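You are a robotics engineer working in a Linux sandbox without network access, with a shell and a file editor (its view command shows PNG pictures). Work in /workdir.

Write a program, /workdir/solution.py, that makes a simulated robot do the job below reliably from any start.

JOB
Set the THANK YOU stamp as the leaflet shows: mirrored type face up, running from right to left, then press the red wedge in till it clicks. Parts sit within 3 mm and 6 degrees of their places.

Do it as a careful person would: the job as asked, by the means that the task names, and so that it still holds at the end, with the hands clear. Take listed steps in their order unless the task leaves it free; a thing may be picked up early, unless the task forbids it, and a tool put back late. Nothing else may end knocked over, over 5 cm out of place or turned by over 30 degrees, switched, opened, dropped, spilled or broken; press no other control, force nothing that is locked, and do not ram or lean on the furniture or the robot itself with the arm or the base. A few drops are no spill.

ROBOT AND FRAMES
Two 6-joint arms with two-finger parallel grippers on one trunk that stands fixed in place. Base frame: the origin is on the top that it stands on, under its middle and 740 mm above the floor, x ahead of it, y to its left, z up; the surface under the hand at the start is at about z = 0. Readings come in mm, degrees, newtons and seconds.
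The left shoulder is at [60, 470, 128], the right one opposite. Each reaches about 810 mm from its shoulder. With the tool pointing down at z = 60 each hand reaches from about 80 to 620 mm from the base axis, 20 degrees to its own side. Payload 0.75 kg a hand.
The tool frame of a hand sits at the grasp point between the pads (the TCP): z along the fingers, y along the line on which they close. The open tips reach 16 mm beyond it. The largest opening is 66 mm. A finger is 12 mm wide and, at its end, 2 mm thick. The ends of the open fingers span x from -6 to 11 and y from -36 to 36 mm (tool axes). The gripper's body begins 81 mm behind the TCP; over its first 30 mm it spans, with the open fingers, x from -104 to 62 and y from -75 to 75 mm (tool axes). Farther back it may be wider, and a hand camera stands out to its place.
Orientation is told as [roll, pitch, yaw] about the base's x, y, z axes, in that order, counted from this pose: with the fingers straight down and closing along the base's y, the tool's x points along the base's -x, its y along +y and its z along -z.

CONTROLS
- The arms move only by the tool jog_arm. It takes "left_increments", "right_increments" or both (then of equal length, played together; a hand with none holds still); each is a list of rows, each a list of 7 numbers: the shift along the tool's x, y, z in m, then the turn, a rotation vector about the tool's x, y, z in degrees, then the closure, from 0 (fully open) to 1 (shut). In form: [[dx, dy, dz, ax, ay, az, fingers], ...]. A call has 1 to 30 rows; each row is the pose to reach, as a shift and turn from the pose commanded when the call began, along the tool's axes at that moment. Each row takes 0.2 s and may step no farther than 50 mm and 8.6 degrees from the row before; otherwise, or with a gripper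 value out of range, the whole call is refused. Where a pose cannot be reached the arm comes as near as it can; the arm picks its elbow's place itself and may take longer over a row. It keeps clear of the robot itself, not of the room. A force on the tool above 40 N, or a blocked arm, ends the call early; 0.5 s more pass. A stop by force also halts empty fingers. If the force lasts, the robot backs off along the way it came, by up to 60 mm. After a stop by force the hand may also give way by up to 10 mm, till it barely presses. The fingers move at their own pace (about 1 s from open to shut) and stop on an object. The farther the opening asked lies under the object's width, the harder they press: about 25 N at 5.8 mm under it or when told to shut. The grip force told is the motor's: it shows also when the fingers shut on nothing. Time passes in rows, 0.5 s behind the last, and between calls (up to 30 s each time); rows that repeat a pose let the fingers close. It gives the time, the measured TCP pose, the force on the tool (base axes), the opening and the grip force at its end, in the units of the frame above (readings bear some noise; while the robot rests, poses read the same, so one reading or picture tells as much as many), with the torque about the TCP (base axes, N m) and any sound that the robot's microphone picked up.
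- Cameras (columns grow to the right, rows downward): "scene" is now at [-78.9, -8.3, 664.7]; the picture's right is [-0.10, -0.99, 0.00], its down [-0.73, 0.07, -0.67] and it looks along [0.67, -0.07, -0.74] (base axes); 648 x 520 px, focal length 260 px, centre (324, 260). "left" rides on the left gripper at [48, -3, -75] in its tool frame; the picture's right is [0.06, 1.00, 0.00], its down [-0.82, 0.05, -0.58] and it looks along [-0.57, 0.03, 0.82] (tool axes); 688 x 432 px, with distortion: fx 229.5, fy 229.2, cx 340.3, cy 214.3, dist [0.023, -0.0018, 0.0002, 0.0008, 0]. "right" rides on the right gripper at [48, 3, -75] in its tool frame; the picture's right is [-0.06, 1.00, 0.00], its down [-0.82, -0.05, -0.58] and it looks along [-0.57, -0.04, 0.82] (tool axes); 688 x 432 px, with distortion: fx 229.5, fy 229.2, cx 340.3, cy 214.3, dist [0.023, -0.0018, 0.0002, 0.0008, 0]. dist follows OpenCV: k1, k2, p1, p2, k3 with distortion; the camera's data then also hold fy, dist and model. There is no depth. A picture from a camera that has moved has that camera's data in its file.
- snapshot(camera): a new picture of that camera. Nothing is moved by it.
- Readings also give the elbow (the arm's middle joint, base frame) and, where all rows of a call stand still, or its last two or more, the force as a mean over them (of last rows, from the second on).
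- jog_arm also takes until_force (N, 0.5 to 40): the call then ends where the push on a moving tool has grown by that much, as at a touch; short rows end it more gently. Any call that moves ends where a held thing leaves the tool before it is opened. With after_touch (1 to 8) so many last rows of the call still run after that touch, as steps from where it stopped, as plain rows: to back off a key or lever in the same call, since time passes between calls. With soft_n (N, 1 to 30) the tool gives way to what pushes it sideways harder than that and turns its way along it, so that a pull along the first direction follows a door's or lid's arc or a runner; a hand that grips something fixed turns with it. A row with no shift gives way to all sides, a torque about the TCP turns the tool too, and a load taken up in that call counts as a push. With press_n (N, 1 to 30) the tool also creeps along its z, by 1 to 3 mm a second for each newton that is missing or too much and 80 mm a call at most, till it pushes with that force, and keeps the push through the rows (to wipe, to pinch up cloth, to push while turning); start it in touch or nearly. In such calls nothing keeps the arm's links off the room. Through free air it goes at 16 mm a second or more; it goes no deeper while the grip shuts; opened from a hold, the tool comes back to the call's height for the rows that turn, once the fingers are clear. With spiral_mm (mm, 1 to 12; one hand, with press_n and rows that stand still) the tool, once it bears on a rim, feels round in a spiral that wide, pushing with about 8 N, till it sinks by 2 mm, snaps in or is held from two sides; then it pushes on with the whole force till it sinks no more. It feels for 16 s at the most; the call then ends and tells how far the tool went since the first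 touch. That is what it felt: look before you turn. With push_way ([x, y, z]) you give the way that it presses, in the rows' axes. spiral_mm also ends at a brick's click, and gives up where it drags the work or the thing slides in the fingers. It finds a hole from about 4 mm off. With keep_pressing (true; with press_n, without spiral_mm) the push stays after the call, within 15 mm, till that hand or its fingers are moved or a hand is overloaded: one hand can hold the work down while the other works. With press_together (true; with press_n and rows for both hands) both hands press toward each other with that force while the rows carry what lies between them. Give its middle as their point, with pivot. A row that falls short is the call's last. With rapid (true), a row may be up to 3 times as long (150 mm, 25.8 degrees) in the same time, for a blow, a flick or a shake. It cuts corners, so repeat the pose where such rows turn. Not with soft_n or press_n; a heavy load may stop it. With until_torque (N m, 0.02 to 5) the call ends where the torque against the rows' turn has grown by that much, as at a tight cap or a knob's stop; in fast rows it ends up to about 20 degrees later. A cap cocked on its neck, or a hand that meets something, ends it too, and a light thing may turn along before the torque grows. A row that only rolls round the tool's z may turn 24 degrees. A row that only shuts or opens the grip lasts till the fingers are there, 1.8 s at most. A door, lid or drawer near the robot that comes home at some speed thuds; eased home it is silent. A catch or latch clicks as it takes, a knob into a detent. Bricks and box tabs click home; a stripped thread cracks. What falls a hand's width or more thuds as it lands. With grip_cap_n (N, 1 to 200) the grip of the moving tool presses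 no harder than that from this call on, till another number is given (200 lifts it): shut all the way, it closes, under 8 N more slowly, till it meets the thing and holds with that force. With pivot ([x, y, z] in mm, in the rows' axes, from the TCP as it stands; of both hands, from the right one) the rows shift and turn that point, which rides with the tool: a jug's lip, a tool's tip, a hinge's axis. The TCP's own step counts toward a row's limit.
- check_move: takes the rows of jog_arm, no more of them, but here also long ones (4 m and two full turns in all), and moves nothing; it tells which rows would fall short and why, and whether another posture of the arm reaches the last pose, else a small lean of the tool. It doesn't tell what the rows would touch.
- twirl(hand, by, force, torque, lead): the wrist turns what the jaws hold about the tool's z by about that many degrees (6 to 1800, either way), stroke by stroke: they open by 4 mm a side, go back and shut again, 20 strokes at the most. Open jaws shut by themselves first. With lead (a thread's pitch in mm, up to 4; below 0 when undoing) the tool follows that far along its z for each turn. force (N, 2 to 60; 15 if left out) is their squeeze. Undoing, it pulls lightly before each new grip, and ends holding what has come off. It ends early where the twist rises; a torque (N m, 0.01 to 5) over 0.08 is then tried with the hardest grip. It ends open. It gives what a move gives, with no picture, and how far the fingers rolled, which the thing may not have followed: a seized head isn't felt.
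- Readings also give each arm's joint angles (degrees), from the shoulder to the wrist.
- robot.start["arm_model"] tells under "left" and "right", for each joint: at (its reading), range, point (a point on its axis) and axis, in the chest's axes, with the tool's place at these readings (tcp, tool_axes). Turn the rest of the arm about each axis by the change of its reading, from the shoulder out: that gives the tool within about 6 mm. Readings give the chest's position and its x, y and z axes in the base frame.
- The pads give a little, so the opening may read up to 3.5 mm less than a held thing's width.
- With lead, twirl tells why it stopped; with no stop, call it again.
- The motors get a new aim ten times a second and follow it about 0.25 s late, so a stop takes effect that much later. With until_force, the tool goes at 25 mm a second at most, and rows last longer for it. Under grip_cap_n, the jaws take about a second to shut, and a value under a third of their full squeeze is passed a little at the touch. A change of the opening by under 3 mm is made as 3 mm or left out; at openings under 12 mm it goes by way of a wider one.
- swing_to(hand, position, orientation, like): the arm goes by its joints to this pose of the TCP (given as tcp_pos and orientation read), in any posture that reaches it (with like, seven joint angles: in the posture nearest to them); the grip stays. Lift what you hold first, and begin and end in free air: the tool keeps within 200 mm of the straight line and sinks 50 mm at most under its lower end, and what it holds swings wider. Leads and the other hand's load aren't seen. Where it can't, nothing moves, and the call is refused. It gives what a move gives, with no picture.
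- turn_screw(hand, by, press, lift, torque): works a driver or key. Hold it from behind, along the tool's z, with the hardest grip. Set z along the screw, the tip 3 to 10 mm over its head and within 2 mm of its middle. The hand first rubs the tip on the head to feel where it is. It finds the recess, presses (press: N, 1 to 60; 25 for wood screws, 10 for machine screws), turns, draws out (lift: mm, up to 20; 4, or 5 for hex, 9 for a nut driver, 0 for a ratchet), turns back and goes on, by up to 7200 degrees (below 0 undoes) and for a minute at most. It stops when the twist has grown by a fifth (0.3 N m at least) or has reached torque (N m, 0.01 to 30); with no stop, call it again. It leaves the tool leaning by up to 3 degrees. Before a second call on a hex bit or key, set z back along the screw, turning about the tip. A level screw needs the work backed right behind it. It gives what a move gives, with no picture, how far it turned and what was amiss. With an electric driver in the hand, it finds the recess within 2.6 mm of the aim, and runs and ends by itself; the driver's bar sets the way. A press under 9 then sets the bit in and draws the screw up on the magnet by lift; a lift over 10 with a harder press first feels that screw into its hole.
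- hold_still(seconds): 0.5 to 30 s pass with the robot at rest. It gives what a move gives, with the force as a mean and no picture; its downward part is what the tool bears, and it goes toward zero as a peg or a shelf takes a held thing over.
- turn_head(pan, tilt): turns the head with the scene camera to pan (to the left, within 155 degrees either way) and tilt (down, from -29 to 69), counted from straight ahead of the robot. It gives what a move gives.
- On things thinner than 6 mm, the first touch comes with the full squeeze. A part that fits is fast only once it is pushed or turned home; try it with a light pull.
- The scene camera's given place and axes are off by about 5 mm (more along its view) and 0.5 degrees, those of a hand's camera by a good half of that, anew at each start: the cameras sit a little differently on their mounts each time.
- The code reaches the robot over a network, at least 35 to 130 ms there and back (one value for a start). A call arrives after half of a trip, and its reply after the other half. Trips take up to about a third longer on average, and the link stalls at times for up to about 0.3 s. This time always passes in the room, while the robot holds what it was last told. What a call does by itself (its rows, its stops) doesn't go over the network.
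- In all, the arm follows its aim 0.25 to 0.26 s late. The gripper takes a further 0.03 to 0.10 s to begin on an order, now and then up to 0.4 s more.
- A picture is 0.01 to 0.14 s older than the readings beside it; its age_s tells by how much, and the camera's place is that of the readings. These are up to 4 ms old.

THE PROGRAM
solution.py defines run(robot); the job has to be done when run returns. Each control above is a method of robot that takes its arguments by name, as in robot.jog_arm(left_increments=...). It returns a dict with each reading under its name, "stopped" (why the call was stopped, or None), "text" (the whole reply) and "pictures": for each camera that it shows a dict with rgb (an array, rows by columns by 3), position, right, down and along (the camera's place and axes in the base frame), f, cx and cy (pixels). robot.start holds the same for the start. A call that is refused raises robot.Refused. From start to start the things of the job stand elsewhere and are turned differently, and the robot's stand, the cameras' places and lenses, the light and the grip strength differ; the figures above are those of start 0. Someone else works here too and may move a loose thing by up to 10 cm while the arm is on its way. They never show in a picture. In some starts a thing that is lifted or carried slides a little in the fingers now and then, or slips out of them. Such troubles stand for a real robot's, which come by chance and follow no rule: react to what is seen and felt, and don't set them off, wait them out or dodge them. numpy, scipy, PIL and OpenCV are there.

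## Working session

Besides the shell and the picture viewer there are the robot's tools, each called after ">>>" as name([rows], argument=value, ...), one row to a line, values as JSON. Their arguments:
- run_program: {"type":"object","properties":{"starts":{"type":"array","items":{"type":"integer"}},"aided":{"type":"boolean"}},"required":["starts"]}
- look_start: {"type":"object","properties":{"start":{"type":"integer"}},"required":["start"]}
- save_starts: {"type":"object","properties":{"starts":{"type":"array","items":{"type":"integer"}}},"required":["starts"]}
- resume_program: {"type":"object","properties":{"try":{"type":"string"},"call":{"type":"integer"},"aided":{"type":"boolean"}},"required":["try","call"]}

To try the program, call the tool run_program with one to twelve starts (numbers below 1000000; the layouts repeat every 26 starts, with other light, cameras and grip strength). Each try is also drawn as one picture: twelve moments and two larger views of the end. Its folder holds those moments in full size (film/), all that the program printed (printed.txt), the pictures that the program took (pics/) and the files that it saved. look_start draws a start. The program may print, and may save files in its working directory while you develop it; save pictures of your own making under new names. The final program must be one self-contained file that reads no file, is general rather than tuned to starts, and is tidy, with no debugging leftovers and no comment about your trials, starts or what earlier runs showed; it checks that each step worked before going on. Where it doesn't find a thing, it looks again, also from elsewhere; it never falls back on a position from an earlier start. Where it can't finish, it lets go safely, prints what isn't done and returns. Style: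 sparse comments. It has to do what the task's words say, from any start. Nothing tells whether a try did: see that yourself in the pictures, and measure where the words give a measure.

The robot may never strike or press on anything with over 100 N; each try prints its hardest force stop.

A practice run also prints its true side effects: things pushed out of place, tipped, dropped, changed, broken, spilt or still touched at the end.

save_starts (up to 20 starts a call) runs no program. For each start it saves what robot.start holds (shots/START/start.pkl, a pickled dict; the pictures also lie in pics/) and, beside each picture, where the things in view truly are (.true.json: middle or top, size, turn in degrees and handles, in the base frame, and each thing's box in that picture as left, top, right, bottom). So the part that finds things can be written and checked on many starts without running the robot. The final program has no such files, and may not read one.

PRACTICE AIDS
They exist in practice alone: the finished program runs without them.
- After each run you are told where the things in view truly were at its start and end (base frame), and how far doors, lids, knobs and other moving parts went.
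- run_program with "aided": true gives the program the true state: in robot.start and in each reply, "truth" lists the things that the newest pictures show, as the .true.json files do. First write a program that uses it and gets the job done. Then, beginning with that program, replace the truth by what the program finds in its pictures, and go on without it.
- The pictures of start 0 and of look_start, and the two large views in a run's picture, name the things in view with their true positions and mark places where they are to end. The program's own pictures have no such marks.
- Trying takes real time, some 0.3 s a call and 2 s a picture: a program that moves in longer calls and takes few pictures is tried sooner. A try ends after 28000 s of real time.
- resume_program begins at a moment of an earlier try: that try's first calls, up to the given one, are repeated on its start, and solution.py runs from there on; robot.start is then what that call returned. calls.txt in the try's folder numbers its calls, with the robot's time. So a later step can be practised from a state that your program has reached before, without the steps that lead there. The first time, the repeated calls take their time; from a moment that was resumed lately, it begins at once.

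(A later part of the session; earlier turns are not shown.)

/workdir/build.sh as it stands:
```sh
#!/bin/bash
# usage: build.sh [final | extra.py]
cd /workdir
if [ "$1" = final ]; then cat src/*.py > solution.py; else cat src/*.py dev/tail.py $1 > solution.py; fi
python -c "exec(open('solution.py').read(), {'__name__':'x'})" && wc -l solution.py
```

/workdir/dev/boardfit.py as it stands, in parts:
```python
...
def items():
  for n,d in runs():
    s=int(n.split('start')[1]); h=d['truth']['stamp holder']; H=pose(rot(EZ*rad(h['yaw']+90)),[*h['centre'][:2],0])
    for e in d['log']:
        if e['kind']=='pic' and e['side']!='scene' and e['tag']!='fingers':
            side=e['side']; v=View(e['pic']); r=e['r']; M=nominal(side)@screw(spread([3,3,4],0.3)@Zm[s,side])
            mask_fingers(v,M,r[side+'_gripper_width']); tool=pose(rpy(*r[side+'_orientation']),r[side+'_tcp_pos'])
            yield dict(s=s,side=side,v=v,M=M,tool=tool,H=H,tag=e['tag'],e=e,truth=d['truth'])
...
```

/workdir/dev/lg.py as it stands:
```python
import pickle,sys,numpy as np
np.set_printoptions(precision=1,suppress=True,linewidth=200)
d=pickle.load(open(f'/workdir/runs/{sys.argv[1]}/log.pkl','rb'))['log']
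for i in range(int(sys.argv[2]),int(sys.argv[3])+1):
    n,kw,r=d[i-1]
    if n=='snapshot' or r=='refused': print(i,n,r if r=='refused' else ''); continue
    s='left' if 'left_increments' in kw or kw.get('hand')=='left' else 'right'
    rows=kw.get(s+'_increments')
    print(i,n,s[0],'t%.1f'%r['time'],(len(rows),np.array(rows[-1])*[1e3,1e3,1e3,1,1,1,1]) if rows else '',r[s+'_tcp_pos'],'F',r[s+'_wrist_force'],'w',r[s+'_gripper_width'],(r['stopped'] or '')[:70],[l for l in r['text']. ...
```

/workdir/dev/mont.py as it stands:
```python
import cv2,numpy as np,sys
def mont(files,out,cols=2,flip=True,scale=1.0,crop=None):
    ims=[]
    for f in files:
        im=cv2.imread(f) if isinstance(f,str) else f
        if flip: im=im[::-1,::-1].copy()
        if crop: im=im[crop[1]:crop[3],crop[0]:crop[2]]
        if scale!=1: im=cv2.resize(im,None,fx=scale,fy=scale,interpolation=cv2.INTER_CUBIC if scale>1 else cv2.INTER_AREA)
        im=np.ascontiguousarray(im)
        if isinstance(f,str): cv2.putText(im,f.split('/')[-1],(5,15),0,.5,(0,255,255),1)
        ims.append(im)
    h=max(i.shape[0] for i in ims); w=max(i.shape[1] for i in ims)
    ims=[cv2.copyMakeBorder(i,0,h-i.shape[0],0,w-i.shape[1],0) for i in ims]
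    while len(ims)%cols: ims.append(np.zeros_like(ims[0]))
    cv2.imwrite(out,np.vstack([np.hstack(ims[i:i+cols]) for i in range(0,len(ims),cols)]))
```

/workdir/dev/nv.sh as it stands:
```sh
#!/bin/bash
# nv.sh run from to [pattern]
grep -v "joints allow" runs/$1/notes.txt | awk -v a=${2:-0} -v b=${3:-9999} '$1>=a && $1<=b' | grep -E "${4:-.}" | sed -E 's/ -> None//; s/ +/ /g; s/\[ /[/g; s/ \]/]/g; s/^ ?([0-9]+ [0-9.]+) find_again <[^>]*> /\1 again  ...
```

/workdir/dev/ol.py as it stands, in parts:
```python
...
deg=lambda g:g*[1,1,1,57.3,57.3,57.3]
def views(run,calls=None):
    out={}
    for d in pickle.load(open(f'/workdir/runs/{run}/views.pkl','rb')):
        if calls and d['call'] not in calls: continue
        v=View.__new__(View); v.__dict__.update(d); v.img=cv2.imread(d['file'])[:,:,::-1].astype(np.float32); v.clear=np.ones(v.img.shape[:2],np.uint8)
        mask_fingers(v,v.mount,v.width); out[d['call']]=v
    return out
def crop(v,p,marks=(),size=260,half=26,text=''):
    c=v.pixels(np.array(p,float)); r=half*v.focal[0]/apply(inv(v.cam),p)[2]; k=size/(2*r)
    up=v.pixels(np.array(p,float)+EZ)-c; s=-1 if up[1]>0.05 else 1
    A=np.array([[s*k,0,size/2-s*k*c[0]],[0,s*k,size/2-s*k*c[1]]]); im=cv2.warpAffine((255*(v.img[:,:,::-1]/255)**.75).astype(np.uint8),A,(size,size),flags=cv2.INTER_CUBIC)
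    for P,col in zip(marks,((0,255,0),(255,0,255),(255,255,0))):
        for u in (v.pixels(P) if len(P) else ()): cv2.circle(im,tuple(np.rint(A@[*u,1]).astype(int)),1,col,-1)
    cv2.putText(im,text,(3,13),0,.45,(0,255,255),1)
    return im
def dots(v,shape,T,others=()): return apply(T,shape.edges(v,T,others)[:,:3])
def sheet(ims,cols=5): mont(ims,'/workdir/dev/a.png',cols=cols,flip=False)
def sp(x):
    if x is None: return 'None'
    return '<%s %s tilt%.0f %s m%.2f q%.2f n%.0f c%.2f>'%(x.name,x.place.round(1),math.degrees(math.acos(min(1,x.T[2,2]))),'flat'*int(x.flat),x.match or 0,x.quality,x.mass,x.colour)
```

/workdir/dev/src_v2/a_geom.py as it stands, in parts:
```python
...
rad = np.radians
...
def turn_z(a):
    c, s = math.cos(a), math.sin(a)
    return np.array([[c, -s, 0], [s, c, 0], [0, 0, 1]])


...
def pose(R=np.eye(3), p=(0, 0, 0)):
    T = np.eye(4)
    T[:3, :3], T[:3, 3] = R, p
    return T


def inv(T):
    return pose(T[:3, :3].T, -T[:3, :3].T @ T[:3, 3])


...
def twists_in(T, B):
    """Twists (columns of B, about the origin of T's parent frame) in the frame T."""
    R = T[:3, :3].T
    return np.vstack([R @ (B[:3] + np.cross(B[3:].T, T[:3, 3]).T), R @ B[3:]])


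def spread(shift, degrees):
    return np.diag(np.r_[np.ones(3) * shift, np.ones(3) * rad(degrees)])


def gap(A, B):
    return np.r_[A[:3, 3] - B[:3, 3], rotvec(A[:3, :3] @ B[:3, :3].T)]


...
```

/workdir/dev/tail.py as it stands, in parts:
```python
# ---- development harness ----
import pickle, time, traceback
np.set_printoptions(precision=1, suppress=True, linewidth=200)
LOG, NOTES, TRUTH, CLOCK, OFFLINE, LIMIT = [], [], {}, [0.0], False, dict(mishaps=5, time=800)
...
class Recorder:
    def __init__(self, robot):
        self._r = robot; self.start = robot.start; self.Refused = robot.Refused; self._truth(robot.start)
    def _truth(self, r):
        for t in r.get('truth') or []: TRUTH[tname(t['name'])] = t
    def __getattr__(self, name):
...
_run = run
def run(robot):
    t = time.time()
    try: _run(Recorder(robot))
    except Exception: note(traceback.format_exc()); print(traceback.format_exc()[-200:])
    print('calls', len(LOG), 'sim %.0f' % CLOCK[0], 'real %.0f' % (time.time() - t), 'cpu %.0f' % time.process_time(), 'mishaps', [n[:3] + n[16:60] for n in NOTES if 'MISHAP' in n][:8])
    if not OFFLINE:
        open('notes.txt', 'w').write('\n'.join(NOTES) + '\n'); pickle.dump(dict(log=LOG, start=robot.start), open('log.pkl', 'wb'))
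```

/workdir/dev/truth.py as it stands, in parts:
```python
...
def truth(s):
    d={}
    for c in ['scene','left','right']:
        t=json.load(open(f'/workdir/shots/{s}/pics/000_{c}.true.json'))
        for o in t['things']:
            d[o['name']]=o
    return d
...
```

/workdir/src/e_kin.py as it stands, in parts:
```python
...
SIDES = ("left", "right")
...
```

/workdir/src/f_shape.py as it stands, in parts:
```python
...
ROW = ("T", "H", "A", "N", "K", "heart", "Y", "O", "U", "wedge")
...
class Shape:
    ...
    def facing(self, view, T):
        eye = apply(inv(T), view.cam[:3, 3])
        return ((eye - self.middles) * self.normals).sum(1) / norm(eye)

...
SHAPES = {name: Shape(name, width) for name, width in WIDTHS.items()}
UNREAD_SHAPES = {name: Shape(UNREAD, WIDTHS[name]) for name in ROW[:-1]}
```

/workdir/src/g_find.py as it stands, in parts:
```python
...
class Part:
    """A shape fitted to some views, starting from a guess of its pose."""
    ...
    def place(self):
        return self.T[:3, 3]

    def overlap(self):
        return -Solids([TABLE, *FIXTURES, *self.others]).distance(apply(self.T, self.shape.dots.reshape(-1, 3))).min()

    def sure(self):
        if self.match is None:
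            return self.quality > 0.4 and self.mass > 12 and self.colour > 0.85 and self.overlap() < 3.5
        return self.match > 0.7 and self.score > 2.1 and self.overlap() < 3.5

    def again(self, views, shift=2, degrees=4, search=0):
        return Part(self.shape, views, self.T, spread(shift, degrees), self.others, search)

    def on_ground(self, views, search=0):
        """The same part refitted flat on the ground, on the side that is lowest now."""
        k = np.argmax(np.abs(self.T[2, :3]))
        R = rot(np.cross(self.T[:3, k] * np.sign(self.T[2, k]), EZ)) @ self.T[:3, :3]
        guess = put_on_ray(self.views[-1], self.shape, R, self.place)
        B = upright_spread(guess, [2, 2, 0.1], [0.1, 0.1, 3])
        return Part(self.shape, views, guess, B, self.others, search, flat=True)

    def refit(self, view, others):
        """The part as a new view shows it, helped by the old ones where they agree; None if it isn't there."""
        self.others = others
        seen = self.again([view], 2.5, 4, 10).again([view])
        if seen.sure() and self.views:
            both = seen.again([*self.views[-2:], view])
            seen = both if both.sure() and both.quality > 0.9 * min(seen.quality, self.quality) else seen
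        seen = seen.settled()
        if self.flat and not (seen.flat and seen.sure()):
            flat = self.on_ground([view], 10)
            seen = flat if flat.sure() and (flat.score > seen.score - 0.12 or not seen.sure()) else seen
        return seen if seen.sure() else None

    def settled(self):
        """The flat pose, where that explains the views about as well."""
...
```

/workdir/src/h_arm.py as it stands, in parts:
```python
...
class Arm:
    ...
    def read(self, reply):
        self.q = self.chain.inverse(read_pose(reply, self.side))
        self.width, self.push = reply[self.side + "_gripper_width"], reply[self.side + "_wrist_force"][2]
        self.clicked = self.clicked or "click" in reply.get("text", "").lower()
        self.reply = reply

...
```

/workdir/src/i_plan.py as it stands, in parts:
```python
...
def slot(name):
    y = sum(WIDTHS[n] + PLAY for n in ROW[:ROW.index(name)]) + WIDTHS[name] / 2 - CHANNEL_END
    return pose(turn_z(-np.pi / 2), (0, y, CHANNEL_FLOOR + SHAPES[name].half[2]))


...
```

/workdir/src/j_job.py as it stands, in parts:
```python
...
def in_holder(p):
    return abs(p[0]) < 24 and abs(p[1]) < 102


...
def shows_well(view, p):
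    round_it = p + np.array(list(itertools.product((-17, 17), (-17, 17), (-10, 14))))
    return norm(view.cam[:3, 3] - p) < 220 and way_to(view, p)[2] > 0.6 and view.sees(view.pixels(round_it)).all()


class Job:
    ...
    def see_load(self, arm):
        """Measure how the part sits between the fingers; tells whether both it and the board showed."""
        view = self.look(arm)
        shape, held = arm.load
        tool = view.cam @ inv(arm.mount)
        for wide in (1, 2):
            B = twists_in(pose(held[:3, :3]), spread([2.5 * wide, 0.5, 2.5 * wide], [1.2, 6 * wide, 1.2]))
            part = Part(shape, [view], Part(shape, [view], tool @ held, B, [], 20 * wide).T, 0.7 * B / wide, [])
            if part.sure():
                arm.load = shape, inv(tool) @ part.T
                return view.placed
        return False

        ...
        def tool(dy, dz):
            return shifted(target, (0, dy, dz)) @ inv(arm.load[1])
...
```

```bash
cd /workdir && sed -i 's/guess = put_on_ray(self.views\[-1\], self.shape, R, self.place)/guess = put_on_ray(views[-1], self.shape, R, self.place)/' src/g_find.py && W=230 dev/nv.sh 013_start7 30 42 | grep -v look_at; echo; W=230 dev/nv.sh 013_start1 74 103 'plan|again|grip|MISHAP|examine|go |lower|see_load|take'; echo;  W=230 dev/nv.sh 013_start14 120 128
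```

```text
 30 53.0 travel [-82.7 228.7 116.8] az150 lean0 66.0 miss [-0.7 0.1 1.8]  F[0.1, 0.1, 1.2] 
 31 53.0 examine [-91. 231. 12.5] -> <O [-94.5 228.1 12.5] yaw91 tilt0 flat m0.97 q0.63 n1 | err [0.5 0.1 0.] yaw91 tilt0> 
 31 53.0 plan [70.4 341.1 12.5] az22 lean0 -> <left ('T', 'left', 0, 30) cost5.7 open36 FINAL [0. -84.5 32.5] az-90 lean0> 
 31 53.0 > take <T [70.4 341.1 12.5] yaw22 tilt0 flat m0.97 q0.52 n1 | err [0.4 0.1 0.] yaw22 tilt0> <left ('T', 'left', 0, 30) cost5.7 open36 FINAL [0. -84.5 32.5] az-90 lean0>
 32 56.6 travel [49.4 332.5 71.4] az-158 lean24 36.0 miss [0.8 -0.8 -0.8]  F[-0.1, -1.4, 3.4] 
 33 56.6 look True [-0.9 -0.3 -0.2 -0. 0.1 -0.1]
33 56.6 again view[-18. 302. 121.] -> <T [70.3 341.1 12.5] yaw22 tilt0 flat m0.97 q0.58 n2 | err [0.3 0.1 -0.] yaw22 tilt0> 
 35 59.1 lower [59.8 336.9 45.8] az-158 lean24 1.2 miss [-0. -0.2 0.2]  F[-0.3, -1.2, 4.0] 
 36 60.5 go [66.2 339.5 30.2] az-158 lean24 8 miss [-0.2 -0.3 0.4]  F[-0.4, -1.0, 3.8] 
 37 61.4 grip 0 23.0 
37 61.4 took True 
 37 61.4 > set_in_row left [0. -84.5 32.5] az-90 lean0
 38 67.2 travel [-0. -75.8 83.6] az90 lean24 miss [-0.6 0. -1.4]  F[1.1, -1.7, 2.2] 
 39 67.2 see_load False [0. 0. 0. 0. 0. 0.] err [-0.5 -1.3 0.1]
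 39 67.2 MISHAP set_in_row the part or the holder doesn't show
 39 67.2 > recover
 41 68.6 see_load False [0. 0. 0. 0. 0. 0.] err [0.1 -1.4 -0.5]
 41 68.6 > set_aside left [-54. -45. 20.5] az-90 lean0
 42 71.0 travel [-54. -40.3 58.6] az90 lean24 miss [-0.5 2.6 -1.4]  F[0.5, -1.4, 3.0] 

 75 133.7 plan [38.2 -267.6 20.5] az20 lean0 -> <right ('H', 'right', 1, 32) cost0.7 open36 FINAL [0. -66.7 32.5] az90 lean0> 
 75 133.7 > take <H [38.2 -267.6 20.5] yaw20 tilt0 flat m0.92 q0.65 n1 | err [0.2 -0.6 0.] yaw19 tilt0> <right ('H', 'right', 1, 32) cost0.7 open36 FINAL [0. -66.7 32.5] az90 lean0>
77 136.9 again view[-7. -279. 166.] -> <H [38.2 -267.4 20.5] yaw19 tilt0 flat m0.93 q0.65 n2 | err [0.2 -0.4 0.] yaw19 tilt0> 
 80 141.3 lower [44.4 -265.3 55.5] az-161 lean0 1.2 miss [0.2 0. -1.2]  F[1.2, 0.9, 3.8] 
 81 142.8 go [44.4 -265.3 38.5] az-161 lean0 8 miss [-0.1 0.3 1.2]  F[1.0, 0.9, 4.2] 
 82 144.1 grip 0 0.0 
 82 144.1 MISHAP take the grip missed
 87 150.8 examine [67.6 -267.8 20.5] -> <H [68. -262.6 20.5] yaw23 tilt0 flat m0.97 q0.81 n1 | err [-0. -0.6 0.] yaw23 tilt0> 
 87 150.8 plan [68. -262.6 20.5] az23 lean0 -> <right ('H', 'right', 1, 63) cost1.3 open36 FINAL [0. -66.7 32.5] az90 lean0> 
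 87 150.8 > take <H [68. -262.6 20.5] yaw23 tilt0 flat m0.97 q0.81 n1 | err [-0. -0.6 0.] yaw23 tilt0> <right ('H', 'right', 1, 63) cost1.3 open36 FINAL [0. -66.7 32.5] az90 lean0>
89 153.2 again view[52. -266. 170.] -> <H [68. -262.5 20.5] yaw23 tilt0 flat m0.97 q0.77 n2 | err [0. -0.5 -0.] yaw23 tilt0> 
 91 156.0 lower [80.4 -257.2 53.6] az-157 lean12 1.2 miss [0.8 0.5 -0.]  F[0.9, 0.7, 3.3] 
 92 157.5 go [77.2 -258.6 37.] az-157 lean12 8 miss [-0.5 -0.1 -0.1]  F[0.7, 0.3, 4.1] 
 93 158.8 grip 0 22.8 
93 158.8 took True 
 95 163.0 see_load True [0.1 -0.1 -1. 0.2 0.4 0.2] err [-0.2 -1.1 1.6]
 96 164.5 lower [-0.1 -53.5 64.9] az-90 lean12 1.5 miss [-1.3 -0.7 0.7]  F[-0.1, 0.9, 3.9] 
 97 164.5 see_load True [0. -0. -0.1 0.1 0.1 0.2] err [-0.1 -0.6 2.2]
 98 166.0 lower [-0.1 -53.5 60.9] az-90 lean12 0.8 miss [0.4 0.2 -0.8]  F[-0.2, 1.1, 3.1] 
 99 167.4 go [-0.1 -53.5 47.9] az-90 lean12 6 miss [-0.2 0.5 1.1]  F[0.1, 1.8, 7.1] 
100 168.9 go [-0.1 -58.7 47.9] az-90 lean12 4 miss [-0.3 2.1 1.5]  F[0.9, 8.2, 1.7] 
101 169.9 grip 30.8 31.0 
102 171.4 go [0.8 -57.4 91.2] az-90 lean11 miss [0.2 2.1 -0.2]  F[0.2, 1.3, -4.0] 

120 200.8 again view[80. 329. 139.] -> <N [141.4 285.6 12.5] yaw141 tilt0 flat m0.89 q0.62 n2 | err [-0.6 -0.4 0.] yaw141 tilt0> 
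122 203.3 lower [137.7 288.5 47.5] az141 lean12 1.2 miss [0.1 1. -0.1]  F[1.4, -0.9, 2.5] 
123 204.7 go [140.5 286.3 30.9] az141 lean12 8 miss [0.7 0.7 -0.4]  F[1.2, 0.2, 2.3] 
124 205.7 grip 0 22.9 
124 205.7 took True 
124 205.7 > set_in_row left [0. -28.6 32.5] az90 lean0
125 210.0 travel [0. -22.5 83.5] az90 lean12 miss [-1. -0.4 -1.5]  F[1.2, -1.6, 2.4] 
126 210.0 see_load False [0. 0. 0. 0. 0. 0.] err [-0.2 -0.9 0.5]
126 210.0 MISHAP set_in_row the part or the holder doesn't show
126 210.0 > recover
128 211.4 see_load False [0. 0. 0. 0. 0. 0.] err [-0.2 -0.9 0.]
128 211.4 > set_aside left [-54. -45. 20.5] az90 lean0
```

```bash
cd /workdir/dev && export OMP_NUM_THREADS=1 && (python replay.py 013_start7 013_start1 > o1.txt 2>&1 & python replay.py 013_start14 013_start13 > o2.txt 2>&1; wait); tail -n2 o1.txt o2.txt | grep 013; cat > t13.py <<'EOF'
from ol import *
import sys
ims=[]
for run in sys.argv[1:]:
    for c,v in views(run).items():
        if not v.load: continue
        n,held=v.load; shape=SHAPES[n] if n in SHAPES else UNREAD_SHAPES['N']; tool=v.cam@inv(v.mount)
        B=twists_in(pose(held[:3,:3]),spread([2.5,0.5,2.5],[1.2,6,1.2]))
        p=Part(shape,[v],Part(shape,[v],tool@held,B,[],20).T,0.7*B,[])
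        if not p.sure() or p.score<2.25 and p.match or p.quality<0.45:
            print(run,c,sp(p),'sure',p.sure(),'ov%.1f'%p.overlap(),'facing%.2f'%shape.facing(v,p.T)[-1],deg(gap(p.T,tool@held)))
            ims.append(crop(v,p.place,[dots(v,shape,p.T)],text=f'{run} {c}'))
sheet(ims[:15])
EOF
python t13.py 013_start7 013_start1 013_start14 013_start13
```

```text
013_start1 31
013_start13 41
013_start7 39 <T [ -0.4 -80.6  62.7] tilt2  m0.59 q0.55 n36 c1.00> sure False ov-20.0 facing0.54 [ 0.1 -0.3 -0.7  1.3 -0.1 -0.1]
013_start7 41 <T [ -1.7 -77.5  65.4] tilt2  m0.63 q0.52 n34 c1.00> sure False ov-20.0 facing0.55 [ 0.2 -0.1 -0.6  0.7 -0.2 -0.2]
013_start7 43 <T [-54.6 -42.5  38.6] tilt1  m0.60 q0.46 n31 c1.00> sure False ov-18.0 facing0.55 [ 0.1  0.2 -0.4  1.1 -0.2 -0.1]
013_start14 126 <N [ -1.  -22.9  65.2] tilt1  m0.64 q0.51 n47 c1.00> sure False ov-20.0 facing0.69 [ 0.2  1.   1.2 -1.  -0.5  0. ]
013_start14 128 <N [ -3.  -20.   68.7] tilt0  m0.65 q0.51 n47 c1.00> sure False ov-20.0 facing0.69 [ 0.2  0.9  1.2 -0.8 -0.5 -0. ]
013_start14 130 <N [-53.5 -44.5  41.4] tilt1  m0.63 q0.53 n48 c1.00> sure False ov-18.7 facing0.69 [ 0.1  1.1  1.5 -1.3 -0.5 -0.1]
```

View /workdir/dev/a.png

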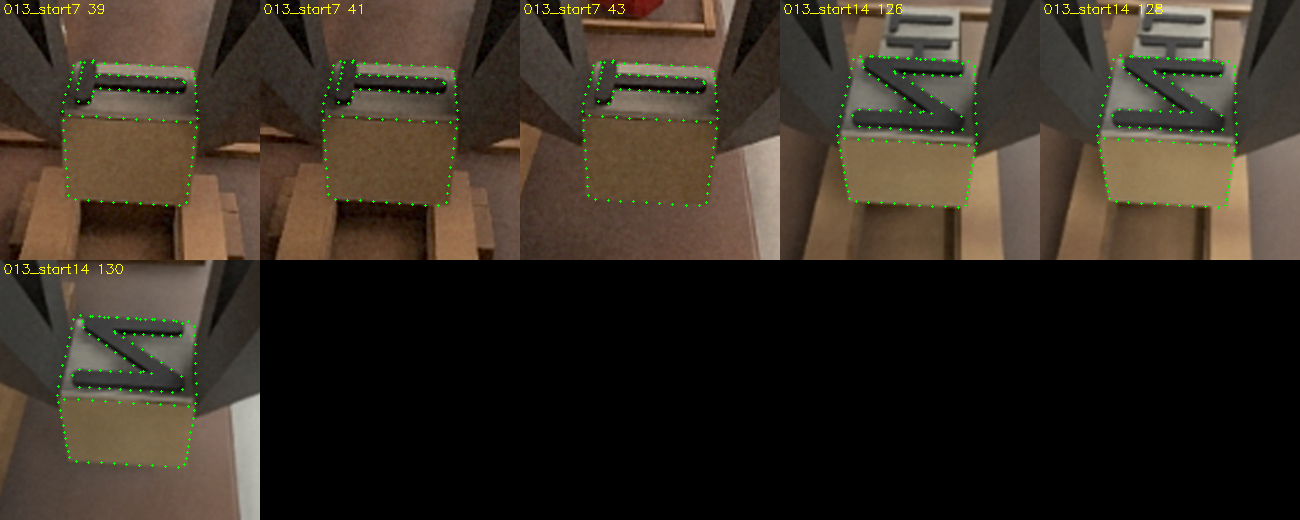

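```bash
cd /workdir && cat > dev/sub.py <<'EOF'
def sub(f, a, b, n=1):
    f='/workdir/'+f; s=open(f).read(); assert s.count(a)>=1,(f,a); assert n==0 or s.count(a)==n,(f,a,s.count(a)); open(f,'w').write(s.replace(a,b))
EOF
PYTHONPATH=dev python - <<'EOF'
from sub import sub
f='src/g_find.py'
sub(f,"    def sure(self):","    def sure(self, match=0.7):")
sub(f,"return self.match > 0.7 and self.score > 2.1 and","return self.match > match and self.score > 1.4 + match and")
sub(f,'''        if seen.sure() and self.views:
            both = seen.again([*self.views[-2:], view])
            seen = both if both.sure() and both.quality > 0.9 * min(seen.quality, self.quality) else seen
        seen = seen.settled()
        if self.flat and not (seen.flat and seen.sure()):
            flat = self.on_ground([view], 10)
            seen = flat if flat.sure() and (flat.score > seen.score - 0.12 or not seen.sure()) else seen
        return seen if seen.sure() else None
''','''        if seen.sure(0.6) and self.views:
            both = seen.again([*self.views[-2:], view])
            seen = both if both.sure(0.6) and both.quality > 0.9 * min(seen.quality, self.quality) else seen
        seen = seen.settled()
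        if self.flat and not (seen.flat and seen.sure(0.6)):
            flat = self.on_ground([view], 10)
            seen = flat if flat.sure(0.6) and (flat.score > seen.score - 0.12 or not seen.sure(0.6)) else seen
        return seen if seen.sure(0.6) else None
''')
sub('src/j_job.py',"            if part.sure():\n                arm.load","            if part.sure(0.45):\n                arm.load")
EOF
./build.sh; W=200 dev/nv.sh 013_start14 268 305 'plan|again|grip|MISHAP|examine|go |lower|see_load|TEXT|check'
```

```text
1784 solution.py
268 419.8 again view[-1. 9. 161.] -> <U [-0.1 68. 30.2] yaw-90 tilt2 m0.91 q0.73 n1 | err [-0.1 1. -2.3] yaw-90 tilt0> 
270 421.9 examine [0. 67.3 32.7] -> <U [-0. 67. 32.5] yaw-89 tilt0 flat m0.87 q0.66 n1 | err [-0. -0. -0.] yaw-90 tilt0> 
272 425.7 plan [-23.4 -179. 15.] az112 lean90 -> <right ('wedge', 'right', 0, 4) cost14.7 open36 aside [-54. 45. 18.5] az-150 lean0> 
274 430.6 again view[-146. -223. 80.] -> <wedge [-23.3 -178.9 15.] yaw81 tilt90 flat m0.00 q0.49 n3 | err [0.7 0.1 0.] yaw22 tilt90> 
276 433.3 lower [-42.2 -186.4 41.2] az-158 lean45 1.2 miss [0.2 0.2 -0.5]  F[-2.0, -4.6, 1.9] 
277 434.7 go [-31. -182. 29.2] az-158 lean45 8 miss [-0.2 0.5 0.6]  F[-2.9, -4.3, 2.0] 
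278 435.8 grip 0 22.9 
281 443.9 see_load True [1.1 0. -0.6 0.1 -0.1 -0.1] err [-0. -0.2 -0.3]
282 445.2 lower [-67.1 37.4 32.6] az30 lean45 3 miss [-0.2 -0.1 -0.7]  F[-0.8, 0.9, 3.6] 
283 446.5 go [-67.1 37.4 24.4] az30 lean45 5 miss [-0.1 1. 1.4]  F[-0.4, 0.3, 4.0] 
284 447.9 grip 30.9 31.0 
285 449.3 go [-67. 38.2 67.9] az30 lean45 miss [0.9 -0.6 1.1]  F[-0.3, 0.0, -4.9] 
286 449.3 again view[-82. 25. 158.] -> <wedge [-53.5 45.9 18.5] yaw-150 tilt0 flat m0.00 q0.72 n1 | err [0.5 -0.1 0.] yaw-150 tilt0> 
286 449.3 plan [-53.5 45.9 18.5] az-150 lean0 -> <left ('wedge', 'left', 0, 32) cost1.3 open36 FINAL [0. 84.7 30.5] az-90 lean0> 
290 461.2 again view[-89. 21. 158.] -> <wedge [-53.6 46.1 18.5] yaw-150 tilt0 flat m0.00 q0.73 n2 | err [0.4 0.1 0.] yaw-150 tilt0> 
292 463.6 lower [-48. 49.3 53.5] az-150 lean0 1.2 miss [-0.2 0.1 -0.9]  F[0.2, -1.4, 2.9] 
293 465.0 go [-48. 49.3 36.5] az-150 lean0 8 miss [0.4 -0.6 -0.4]  F[0.2, -1.3, 2.9] 
294 466.1 grip 0 22.9 
296 470.1 see_load True [-0.3 0. -0. 0.2 0.8 -0.3] err [0. 0.7 -0.5]
297 471.4 lower [0.1 90.7 76.1] az-90 lean1 1.5 miss [0.9 -0.2 0.4]  F[-4.5, 7.7, -1.4] 
298 471.4 see_load True [-0.1 0. 0.1 0.1 -0.1 -0.1] err [-0.2 0.6 -0.7]
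299 472.7 lower [0.2 90.7 72.3] az-90 lean1 0.8 miss [-0.1 -0.3 -0.8]  F[0.7, -0.8, 2.6] 
300 474.4 go [0.2 90.7 48.3] az-90 lean1 6 miss [0.3 -0.6 0.9]  F[0.2, -1.4, 5.7] 
301 475.7 grip 30.9 31.0 
302 477.1 go [-0.1 90.3 89.6] az-90 lean1 miss [-0.6 -0.1 0.2]  F[0.7, 0.2, -3.9] 
303 477.1 again view[5. 41. 166.] -> <wedge [-0.1 84.8 30.5] yaw-90 tilt0 flat m0.00 q0.67 n1 | err [-0.1 -0.2 -2.] yaw-90 tilt0> 
305 482.2 > check_row view[-104. 14. 174.]
```

>>> resume_program(try="013_start14", call=304, aided=true)

```text
start 14: the program ran to its end; ended at 482 s after 0 calls; force stops 0; side effects: none; picture: runs/014_start14/film.png
truly, at the start (base frame, mm): letter t block middle [195.0, 180.0, 8.0], turned 17.0 degrees; letter h block middle [350.0, -322.0, 12.0], turned 92.0 degrees; letter a block middle [269.0, -321.0, 12.0], turned -60.0 degrees; letter n block middle [443.0, 292.0, 12.0], turned 141.0 degrees; letter k block middle [278.0, -247.0, 20.0], turned 31.0 degrees; heart block middle [447.0, 175.0, 12.0], turned 19.0 degrees; letter y block middle [267.0, 180.0, 20.0], turned -15.0 degrees; letter o block middle [444.0, 225.0, 12.0], turned 108.0 degrees; letter u block middle [403.0, -308.0, 12.0], turned 65.0 degrees; locking wedge middle [278.0, -172.0, 15.0], turned 22.0 degrees; stamp holder middle [302.0, 7.0, 19.0], turned -90.0 degrees; type board middle [317.0, 7.0, 8.0], turned -90.0 degrees; letter l block middle [357.0, -206.0, 20.0], turned -87.0 degrees; letter e block middle [277.0, 220.0, 20.0], turned -95.0 degrees; leaflet middle [580.0, -56.0, 133.0], turned -91.0 degrees
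truly, at the end (base frame, mm): letter h block middle [302.0, -60.0, 32.0], turned 90.0 degrees; letter n block middle [301.0, -23.0, 32.0], turned 90.0 degrees; letter k block middle [302.0, -4.0, 32.0], turned -90.0 degrees; heart block middle [302.0, 15.0, 32.0], turned -90.0 degrees; letter y block middle [302.0, 35.0, 32.0], turned -90.0 degrees; letter o block middle [302.0, 53.0, 32.0], turned 90.0 degrees; letter u block middle [302.0, 73.0, 32.0], turned -90.0 degrees; locking wedge middle [302.0, 91.0, 32.0], turned -90.0 degrees; stamp holder middle [302.0, 6.0, 19.0], turned -90.0 degrees; type board middle [317.0, 7.0, 8.0], turned -90.0 degrees; letter l block middle [357.0, -206.0, 20.0], turned -87.0 degrees; letter e block middle [277.0, 220.0, 20.0], turned -95.0 degrees; leaflet middle [580.0, -56.0, 133.0], turned -91.0 degrees
 work
    self.get_ready()
    ~~~~~~~~~~~~~~^^
  File "solution.py", line 1338, in get_ready
    view = View(start["pictures"][arm.side])
                ~~~~~~~~~~~~~~~~~^^^^^^^^^^
KeyError: 'left'

calls 0 sim 0 real 0 cpu 1 mishaps []
```

```bash
cd /workdir && PYTHONPATH=dev python - <<'EOF'
from sub import sub
sub('dev/tail.py',"self._r = robot; self.start = robot.start; self.Refused = robot.Refused; self._truth(robot.start)",
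"""self._r = robot; self.start = robot.start; self.Refused = robot.Refused; self._truth(robot.start)
        if 'left' not in self.start['pictures']:
            self.start = {**robot.start, 'pictures': {c: robot.snapshot(camera=c)['pictures'][c] for c in SIDES}}; LIMIT['time'] += robot.start['time']""")
sub('dev/tail.py',"    try: _run(Recorder(robot))","    robot = Recorder(robot)\n    try: _run(robot)")
sub('dev/tail.py',"print(traceback.format_exc()[-200:])","print(traceback.format_exc()[-200:])\n    if os.path.exists('/workdir/runs'): print('FS')")
sub('dev/tail.py',"import pickle, time, traceback","import pickle, time, traceback, os")
EOF
./build.sh
```

```text
1788 solution.py
```

>>> resume_program(try="013_start14", call=304, aided=true)

```text
start 14: the program ran to its end; ended at 900 s after 223 calls; force stops 1, the hardest at 40 N; side effects: none; picture: runs/015_start14/film.png
truly, at the start (base frame, mm): letter t block middle [195.0, 180.0, 8.0], turned 17.0 degrees; letter h block middle [350.0, -322.0, 12.0], turned 92.0 degrees; letter a block middle [269.0, -321.0, 12.0], turned -60.0 degrees; letter n block middle [443.0, 292.0, 12.0], turned 141.0 degrees; letter k block middle [278.0, -247.0, 20.0], turned 31.0 degrees; heart block middle [447.0, 175.0, 12.0], turned 19.0 degrees; letter y block middle [267.0, 180.0, 20.0], turned -15.0 degrees; letter o block middle [444.0, 225.0, 12.0], turned 108.0 degrees; letter u block middle [403.0, -308.0, 12.0], turned 65.0 degrees; locking wedge middle [278.0, -172.0, 15.0], turned 22.0 degrees; stamp holder middle [302.0, 7.0, 19.0], turned -90.0 degrees; type board middle [317.0, 7.0, 8.0], turned -90.0 degrees; letter l block middle [357.0, -206.0, 20.0], turned -87.0 degrees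; letter e block middle [277.0, 220.0, 20.0], turned -95.0 degrees; leaflet middle [580.0, -56.0, 133.0], turned -91.0 degrees
truly, at the end (base frame, mm): letter t block middle [302.0, -78.0, 32.0], turned -90.0 degrees; letter h block middle [302.0, -60.0, 32.0], turned 90.0 degrees; letter a block middle [302.0, -41.0, 32.0], turned -90.0 degrees; letter n block middle [302.0, -22.0, 32.0], turned 90.0 degrees; letter k block middle [302.0, -4.0, 32.0], turned -90.0 degrees; heart block middle [302.0, 15.0, 32.0], turned -90.0 degrees; letter y block middle [302.0, 35.0, 32.0], turned -90.0 degrees; letter o block middle [303.0, 53.0, 32.0], turned 90.0 degrees; letter u block middle [302.0, 73.0, 32.0], turned -90.0 degrees; locking wedge middle [303.0, 91.0, 31.0], turned -90.0 degrees; letter e block middle [277.0, 220.0, 20.0], turned -95.0 degrees; letter l block middle [357.0, -206.0, 20.0], turned -87.0 degrees; stamp holder middle [302.0, 6.0, 19.0], turned -90.0 degrees
Not done: the wedge doesn't click
FS
calls 221 sim 900 real 583 cpu 33 mishaps ['159 press stopped in row 3 (left hand): the for']
```

```bash
cd /workdir && W=260 dev/nv.sh 015_start14 100 225 'press|TEXT|MISHAP|take |aside|<wedge'; grep -n "" runs/015_start14/printed.txt | head
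```

```text
106 720.4 > press_wedge
128 758.5 TEXT jog_arm None ['heard: snap']
134 766.3 press 32 False 
137 769.2 > press_wedge
159 807.9 TEXT jog_arm stopped in row 3 (left hand): the force on the tool passed its limit at 40 N (the readings are from after the stop); the commanded pose is now the measured one ['stopped in row 3 (left hand): the force on the tool passed its limit at 40 
159 807.9 MISHAP press stopped in row 3 (left hand): the force on the tool passed its limit at 40 N (the readings are from after the stop); the commanded pose is now the measured one
161 810.0 > press_wedge
179 836.2 press 34 False 
182 839.1 > press_wedge
211 884.0 press 35 False 
214 887.4 > press_wedge
1:Not done: the wedge doesn't click
2:FS
3:calls 221 sim 900 real 583 cpu 33 mishaps ['159 press stopped in row 3 (left hand): the for']
```

```bash
cd /workdir && python dev/lg.py 015_start14 121 136; python dev/lg.py 015_start14 150 161; W=200 dev/nv.sh 015_start14 106 121 'examine|check|look_at'
```

```text
121 snapshot 
122 jog_arm l t750.2 (4, array([ 0.4,  1.1, 22.3, -0.4, -0.3, -0.9,  1. ])) [301.3, 92.1, 64.6] F [1.1, -1.0, 2.9] w 0.0  []
123 jog_arm l t751.7 (5, array([-1. , -0.3,  0.5,  0.3,  0.4,  0.7,  1. ])) [301.4, 94.9, 61.5] F [-2.3, 3.1, 1.8] w 0.0  []
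124 jog_arm l t753.3 (5, array([-1.4,  1.6, -1.4, -0.3, -0.4, -0.4,  1. ])) [299.4, 93.0, 64.6] F [-0.3, 0.8, 2.1] w 0.0  []
125 jog_arm l t754.9 (5, array([ 3.6, -2. ,  0.6,  0.3,  0.4,  0.5,  1. ])) [301.2, 92.5, 64.6] F [0.5, -1.3, 3.5] w 0.0  []
126 jog_arm l t756.2 (4, array([-1.6,  0.5,  7.5, -0.1, -0.5, -0.6,  1. ])) [300.6, 92.1, 58.1] F [-0.6, -0.5, 6.1] w 0.0  []
127 jog_arm l t757.4 (3, array([-1.1, -1.4,  4.3,  0.5, -0.4,  0. ,  1. ])) [300.5, 92.6, 58.0] F [-2.0, 2.6, 8.5] w 0.0  []
128 jog_arm l t758.5 (3, array([-1.1, -1.4,  4.4,  0.5, -0.4,  0. ,  1. ])) [300.5, 92.8, 57.1] F [-1.9, 3.3, 11.9] w 0.0  ['heard: snap']
129 jog_arm l t759.7 (3, array([-1.1, -1.4,  5.2,  0.5, -0.4,  0. ,  1. ])) [300.5, 92.9, 57.0] F [-1.6, 3.1, 16.8] w 0.0  []
130 jog_arm l t760.9 (3, array([-1.1, -1.4,  4.3,  0.5, -0.4,  0. ,  1. ])) [300.5, 92.9, 57.0] F [-0.8, 0.8, 21.1] w 0.0  []
131 jog_arm l t762.0 (3, array([-1.1, -1.4,  4.2,  0.5, -0.4,  0. ,  1. ])) [300.5, 92.9, 56.9] F [-0.2, -0.2, 27.4] w 0.0  []
132 jog_arm l t763.2 (3, array([-1.1, -1.4,  4.3,  0.5, -0.4,  0. ,  1. ])) [300.5, 92.9, 56.9] F [-0.9, 1.4, 30.6] w 0.0  []
133 jog_arm l t764.4 (3, array([-1.1, -1.4,  4.2,  0.5, -0.4,  0. ,  1. ])) [300.5, 93.0, 56.9] F [0.8, -1.2, 35.5] w 0.0  []
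134 jog_arm l t766.3 (7, array([  7. ,   8.7, -31.4,  -3.7,   2.6,  -0.1,   1. ])) [300.5, 92.9, 57.1] F [-1.6, 1.6, 5.6] w 0.0  []
135 jog_arm l t767.7 (4, array([  2.1,   1.5, -62.2,  -1.3,   1.4,   0.5,   1. ])) [301.6, 93.5, 102.1] F [0.8, 0.6, -5.0] w 0.0  []
136 jog_arm l t769.2 (1, array([0., 0., 0., 0., 0., 0., 0.])) [301.5, 93.5, 104.4] F [0.5, 0.6, -3.6] w 66.1  []
150 snapshot 
151 jog_arm l t798.2 (4, array([-1.9,  0.6, 24.3,  0. , -0.3, -0.7,  1. ])) [300.5, 95.0, 61.6] F [1.2, -1.3, 2.2] w 0.0  []
152 jog_arm l t799.5 (4, array([0.3, 0. , 6.7, 0.2, 0.1, 0.1, 1. ])) [300.1, 95.3, 57.1] F [-2.1, 3.5, 6.9] w 0.0  []
153 jog_arm l t800.7 (3, array([-1.1, -1.4,  4.2,  0.5, -0.4,  0. ,  1. ])) [300.1, 95.3, 57.0] F [-3.0, 2.5, 10.7] w 0.0  []
154 jog_arm l t801.9 (3, array([-1.1, -1.4,  4.3,  0.5, -0.4,  0. ,  1. ])) [300.2, 95.2, 57.0] F [-1.0, 2.0, 17.0] w 0.0  []
155 jog_arm l t803.0 (3, array([-1.1, -1.4,  4.2,  0.5, -0.4,  0. ,  1. ])) [300.2, 95.1, 56.9] F [-2.9, 6.8, 18.6] w 0.0  []
156 jog_arm l t804.2 (3, array([-1.1, -1.4,  4.3,  0.5, -0.4,  0. ,  1. ])) [300.3, 95.0, 56.9] F [-2.7, 4.4, 23.5] w 0.0  []
157 jog_arm l t805.4 (3, array([-1.1, -1.4,  4.2,  0.5, -0.4,  0. ,  1. ])) [300.3, 95.0, 56.9] F [-0.6, 1.2, 30.1] w 0.0  []
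158 jog_arm l t806.5 (3, array([-1.1, -1.4,  4.2,  0.5, -0.4,  0. ,  1. ])) [300.4, 94.9, 56.8] F [-3.0, 6.1, 32.4] w 0.0  []
159 jog_arm l t807.9 (3, array([-1.1, -1.4,  4.3,  0.5, -0.4,  0. ,  1. ])) [300.3, 94.9, 57.2] F [-1.0, 2.0, 0.3] w 0.0 stopped in row 3 (left hand): the force on the tool passed its limit a []
160 jog_arm l t809.2 (4, array([  0.7,  -1.2, -37.9,   0. ,   0. ,   0. ,   1. ])) [298.9, 97.7, 84.3] F [0.0, -0.6, -4.7] w 0.0  []
161 swing_to l t810.0  [299.4, 96.6, 84.6] F [1.7, -3.2, 0.3] w 0.0  []
106 720.4 look_at [0. 63. 33.] -> view[-1. 169. 128.] 
106 720.4 examine [0. 63. 33.] -> <U [0. 66.4 32.4] yaw-90 tilt0 flat m0.83 q0.60 n2 | err [0. -0.6 -0.1] yaw-90 tilt0> (0.8s)
108 724.4 look_at [0. -45. 33.] -> view[-39. 22. 200.] 
108 724.4 > check_row view[-39. 22. 200.]
110 726.6 look_at [0. 40. 33.] -> view[-39. 108. 200.] 
110 726.6 > check_row view[-39. 108. 200.]
112 728.5 look_at [-0.2 8.4 32.5] None -> view[-40. 77. 200.] 
115 736.1 look_at [-0.2 8.4 32.5] -> view[-0. -98. 130.] 
115 736.1 examine [-0.2 8.4 32.5] -> <heart [-0.1 8.6 31.7] yaw-90 tilt1 m0.96 q0.67 n2 | err [-0.1 -0.4 -0.8] yaw-90 tilt0> 
117 738.4 look_at [0. 66.4 32.4] None -> view[-1. -52. 174.] 
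117 738.4 examine [0. 66.4 32.4] -> <U [0.1 66. 32.5] yaw-90 tilt0 flat m0.87 q0.66 n1 | err [0.1 -1. -0.] yaw-90 tilt0> 
```

View /workdir/runs/015_start14/film.png

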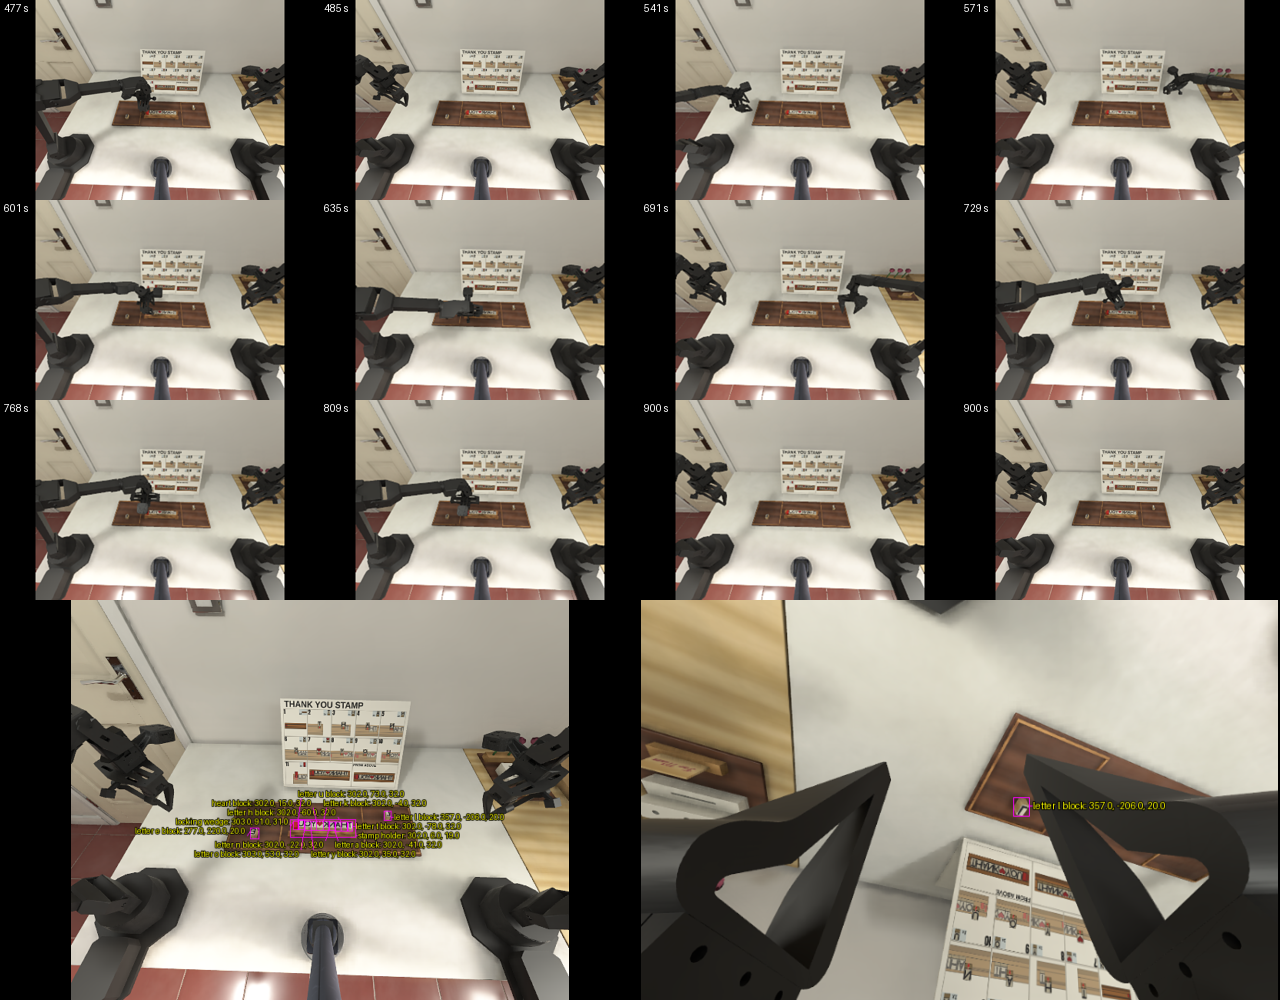

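```bash
cd /workdir/dev && export OMP_NUM_THREADS=1 && python replay.py 015_start14 | tail -1; cat > t14.py <<'EOF'
from ol import *
import sys
ims=[]; rows=[]
for run in sys.argv[1:]:
    for c,v in views(run).items():
        if v.load or not v.placed: continue
        tr={n:t for n,t in v.truth.items() if n in ROW and t and in_holder(t[0]) and t[0][2]<34}
        P={n:pose(turn_z(rad(t[1])),[0,t[0][1],slot(n)[2,3]]) for n,t in tr.items()}
        for n,T in P.items():
            if not shows_well(v,T[:3,3]): continue
            others=[(P[m],SHAPES[m].box) for m in P if m!=n]
            free=Part(SHAPES[n],[v],T,spread(2.5,4),others,10).again([v]); flat=free.on_ground([v])
            rows.append((free.place[2]-T[2,3],free.score-flat.score,flat.overlap(),flat.score,flat.quality,flat.match or 0,flat.place[0],flat.place[1]-T[1,3]))
            if free.score-flat.score>0.1 or not flat.sure(0.6) or flat.overlap()>1.5:
                print(run[4:],c,sp(free),sp(flat),'ov%.1f'%flat.overlap())
                ims.append(crop(v,flat.place,[dots(v,flat.shape,flat.T,others),dots(v,free.shape,free.T,others)],text=f'{run} {c}'))
np.set_printoptions(precision=2)
print(len(rows)); print(np.percentile(rows,[0,5,50,95,100],axis=0))
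sheet(ims[:15])
EOF
python t14.py 013_start7 013_start14 013_start13 015_start14 | tail -32
```

```text
start7 86 <T [ -0.  -84.9  31.3] tilt5  m0.96 q0.78 n60 c1.00> <T [  0.3 -84.2  32.5] tilt0 flat m0.97 q0.63 n51 c1.00> ov0.0
start7 112 <T [  0.1 -84.9  30.6] tilt4  m0.95 q0.81 n44 c1.00> <T [  0.3 -84.4  32.5] tilt0 flat m0.94 q0.67 n43 c1.00> ov0.2
start7 135 <N [  0.2 -27.9  31.2] tilt1  m0.95 q0.79 n73 c1.00> <N [  0.3 -28.5  32.5] tilt0 flat m0.96 q0.57 n69 c1.00> ov-0.0
start14 116 <H [  0.  -64.5  31.2] tilt3  m0.95 q0.77 n71 c1.00> <H [  0.1 -65.3  32.5] tilt0 flat m0.95 q0.64 n62 c1.00> ov0.0
start14 116 <A [  0.1 -45.9  29.9] tilt2  m0.96 q0.80 n55 c1.00> <A [ -0.2 -46.3  32.5] tilt0 flat m0.96 q0.67 n47 c1.00> ov0.4
start14 155 <H [  0.2 -67.4  32. ] tilt2  m0.91 q0.81 n61 c1.00> <H [  0.2 -66.7  32.5] tilt0 flat m0.91 q0.67 n60 c1.00> ov0.3
start14 176 <H [ -0.2 -67.9  31.3] tilt2  m0.90 q0.79 n59 c1.00> <H [ -0.  -66.6  32.5] tilt0 flat m0.90 q0.67 n57 c1.00> ov0.2
start14 194 <H [ -0.1 -67.8  31.6] tilt1  m0.89 q0.83 n62 c1.00> <H [ -0.  -66.5  32.5] tilt0 flat m0.89 q0.70 n60 c1.00> ov0.1
start14 194 <K [ -0.1 -11.9  30.9] tilt1  m0.86 q0.68 n42 c1.00> <K [ -0.1 -10.9  32.5] tilt0 flat m0.83 q0.56 n41 c1.00> ov0.9
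start14 212 <H [ -0.1 -67.3  31.6] tilt1  m0.89 q0.87 n65 c1.00> <H [  0.1 -66.1  32.5] tilt0 flat m0.88 q0.75 n64 c1.00> ov0.0
start14 212 <N [  0.  -29.6  31.8] tilt2  m0.80 q0.73 n55 c1.00> <N [ -0.1 -28.7  32.5] tilt0 flat m0.79 q0.61 n53 c1.00> ov0.2
start14 248 <heart [-0.2  9.4 30.6] tilt1  m0.97 q0.88 n50 c1.00> <heart [-0.3  9.5 32.5] tilt0 flat m0.97 q0.70 n40 c1.00> ov0.5
start14 268 <O [ 0.1 46.9 31.6] tilt2  m0.94 q0.73 n63 c1.00> <O [ 0.2 47.  32.5] tilt0 flat m0.93 q0.63 n57 c0.95> ov0.3
start14 268 <U [-0.1 68.  30.2] tilt2  m0.91 q0.66 n58 c1.00> <U [-0.1 67.2 32.5] tilt0 flat m0.89 q0.50 n44 c1.00> ov0.0
start14 270 <O [ 0.2 47.4 31.5] tilt0  m0.93 q0.93 n65 c1.00> <O [ 0.2 46.8 32.5] tilt0 flat m0.93 q0.79 n62 c1.00> ov0.0
start14 303 <U [ 0.  66.1 31. ] tilt5  m0.94 q0.82 n65 c1.00> <U [-0.  66.6 32.5] tilt0 flat m0.92 q0.61 n48 c1.00> ov0.4
start14 305 <heart [ 1.   8.7 30.5] tilt3  m0.96 q0.75 n47 c1.00> <heart [-0.5  8.6 32.5] tilt0 flat m0.97 q0.60 n42 c1.00> ov1.0
start13 77 <T [ -0.4 -83.2  31.1] tilt5  m0.96 q0.73 n67 c1.00> <T [  0.4 -83.5  32.5] tilt0 flat m0.96 q0.62 n59 c1.00> ov0.0
start13 97 <A [  0.1 -47.3  30.4] tilt3  m0.95 q0.78 n54 c1.00> <A [ -0.1 -47.4  32.5] tilt0 flat m0.96 q0.66 n46 c1.00> ov0.5
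start13 120 <H [ -0.3 -67.8  31.2] tilt1  m0.92 q0.89 n66 c1.00> <H [ -0.1 -66.6  32.5] tilt0 flat m0.91 q0.75 n64 c1.00> ov0.1
start13 158 <H [ -0.2 -68.1  31.2] tilt0  m0.93 q0.89 n67 c1.00> <H [ -0.2 -66.7  32.5] tilt0 flat m0.92 q0.75 n64 c1.00> ov0.3
start13 158 <K [ -0.1 -11.6  30.7] tilt2  m0.95 q0.69 n44 c1.00> <K [ -0.1 -11.   32.5] tilt0 flat m0.90 q0.57 n41 c1.00> ov1.0
start13 158 <heart [ 0.6  8.4 30.1] tilt2  m0.97 q0.75 n64 c1.00> <heart [ 0.4  9.1 32.5] tilt0 flat m0.97 q0.56 n49 c1.00> ov0.5Traceback (most recent call last):
  File "/workdir/dev/replay.py", line 36, in <module>
    G,out=replay(run); pickle.dump(out,open(f'/workdir/runs/{run}/views.pkl','wb')); print(run,len(out))
          ~~~~~~^^^^^
  File "/workdir/dev/replay.py", line 32, in replay
    G['run'](Robot(run))
             ~~~~~^^^^^
  File "/workdir/dev/replay.py", line 13, in __init__
    s.run=run; d=pickle.load(open(f'/workdir/runs/{run}/log.pkl','rb')); s.log=d['log']; s.start=d['start']; s.i=0; s.files=files(run)
                                                                                                                            ~~~~~^^^^^
  File "/workdir/dev/replay.py", line 8, in files
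    assert len(calls)==len(F),(len(calls),len(F))
           ^^^^^^^^^^^^^^^^^^
AssertionError: (76, 75)
Traceback (most recent call last):
  File "/workdir/dev/t14.py", line 5, in <module>
    for c,v in views(run).items():
               ~~~~~^^^^^
  File "/workdir/dev/ol.py", line 11, in views
    for d in pickle.load(open(f'/workdir/runs/{run}/views.pkl','rb')):
                         ~~~~^^^^^^^^^^^^^^^^^^^^^^^^^^^^^^^^^^^^^^^
FileNotFoundError: [Errno 2] No such file or directory: '/workdir/runs/015_start14/views.pkl'
```

```bash
cd /workdir/dev && export OMP_NUM_THREADS=1 && sed -i 's/ims.append(crop(v,flat.place,\[dots(v,flat.shape,flat.T,others),dots(v,free.shape,free.T,others)\],text/ims.append(crop(v,flat.place,[dots(v,flat.shape,flat.T,others)],size=330,half=20,text/; s/sheet(ims\[:15\])/sheet(ims[2:26:3],4)/' t14.py && python t14.py 013_start7 013_start14 013_start13 | tail -6
```

```text
77
[[-2.83 -0.11 -0.    2.25  0.43  0.79 -0.51 -1.76]
 [-2.3  -0.01  0.    2.37  0.5   0.84 -0.48 -1.1 ]
 [-1.18  0.05  0.26  2.58  0.64  0.93 -0.1  -0.36]
 [ 0.07  0.18  0.99  2.75  0.81  0.97  0.37  0.89]
 [ 0.63  0.23  1.33  2.78  0.88  0.98  0.48  1.31]]
```

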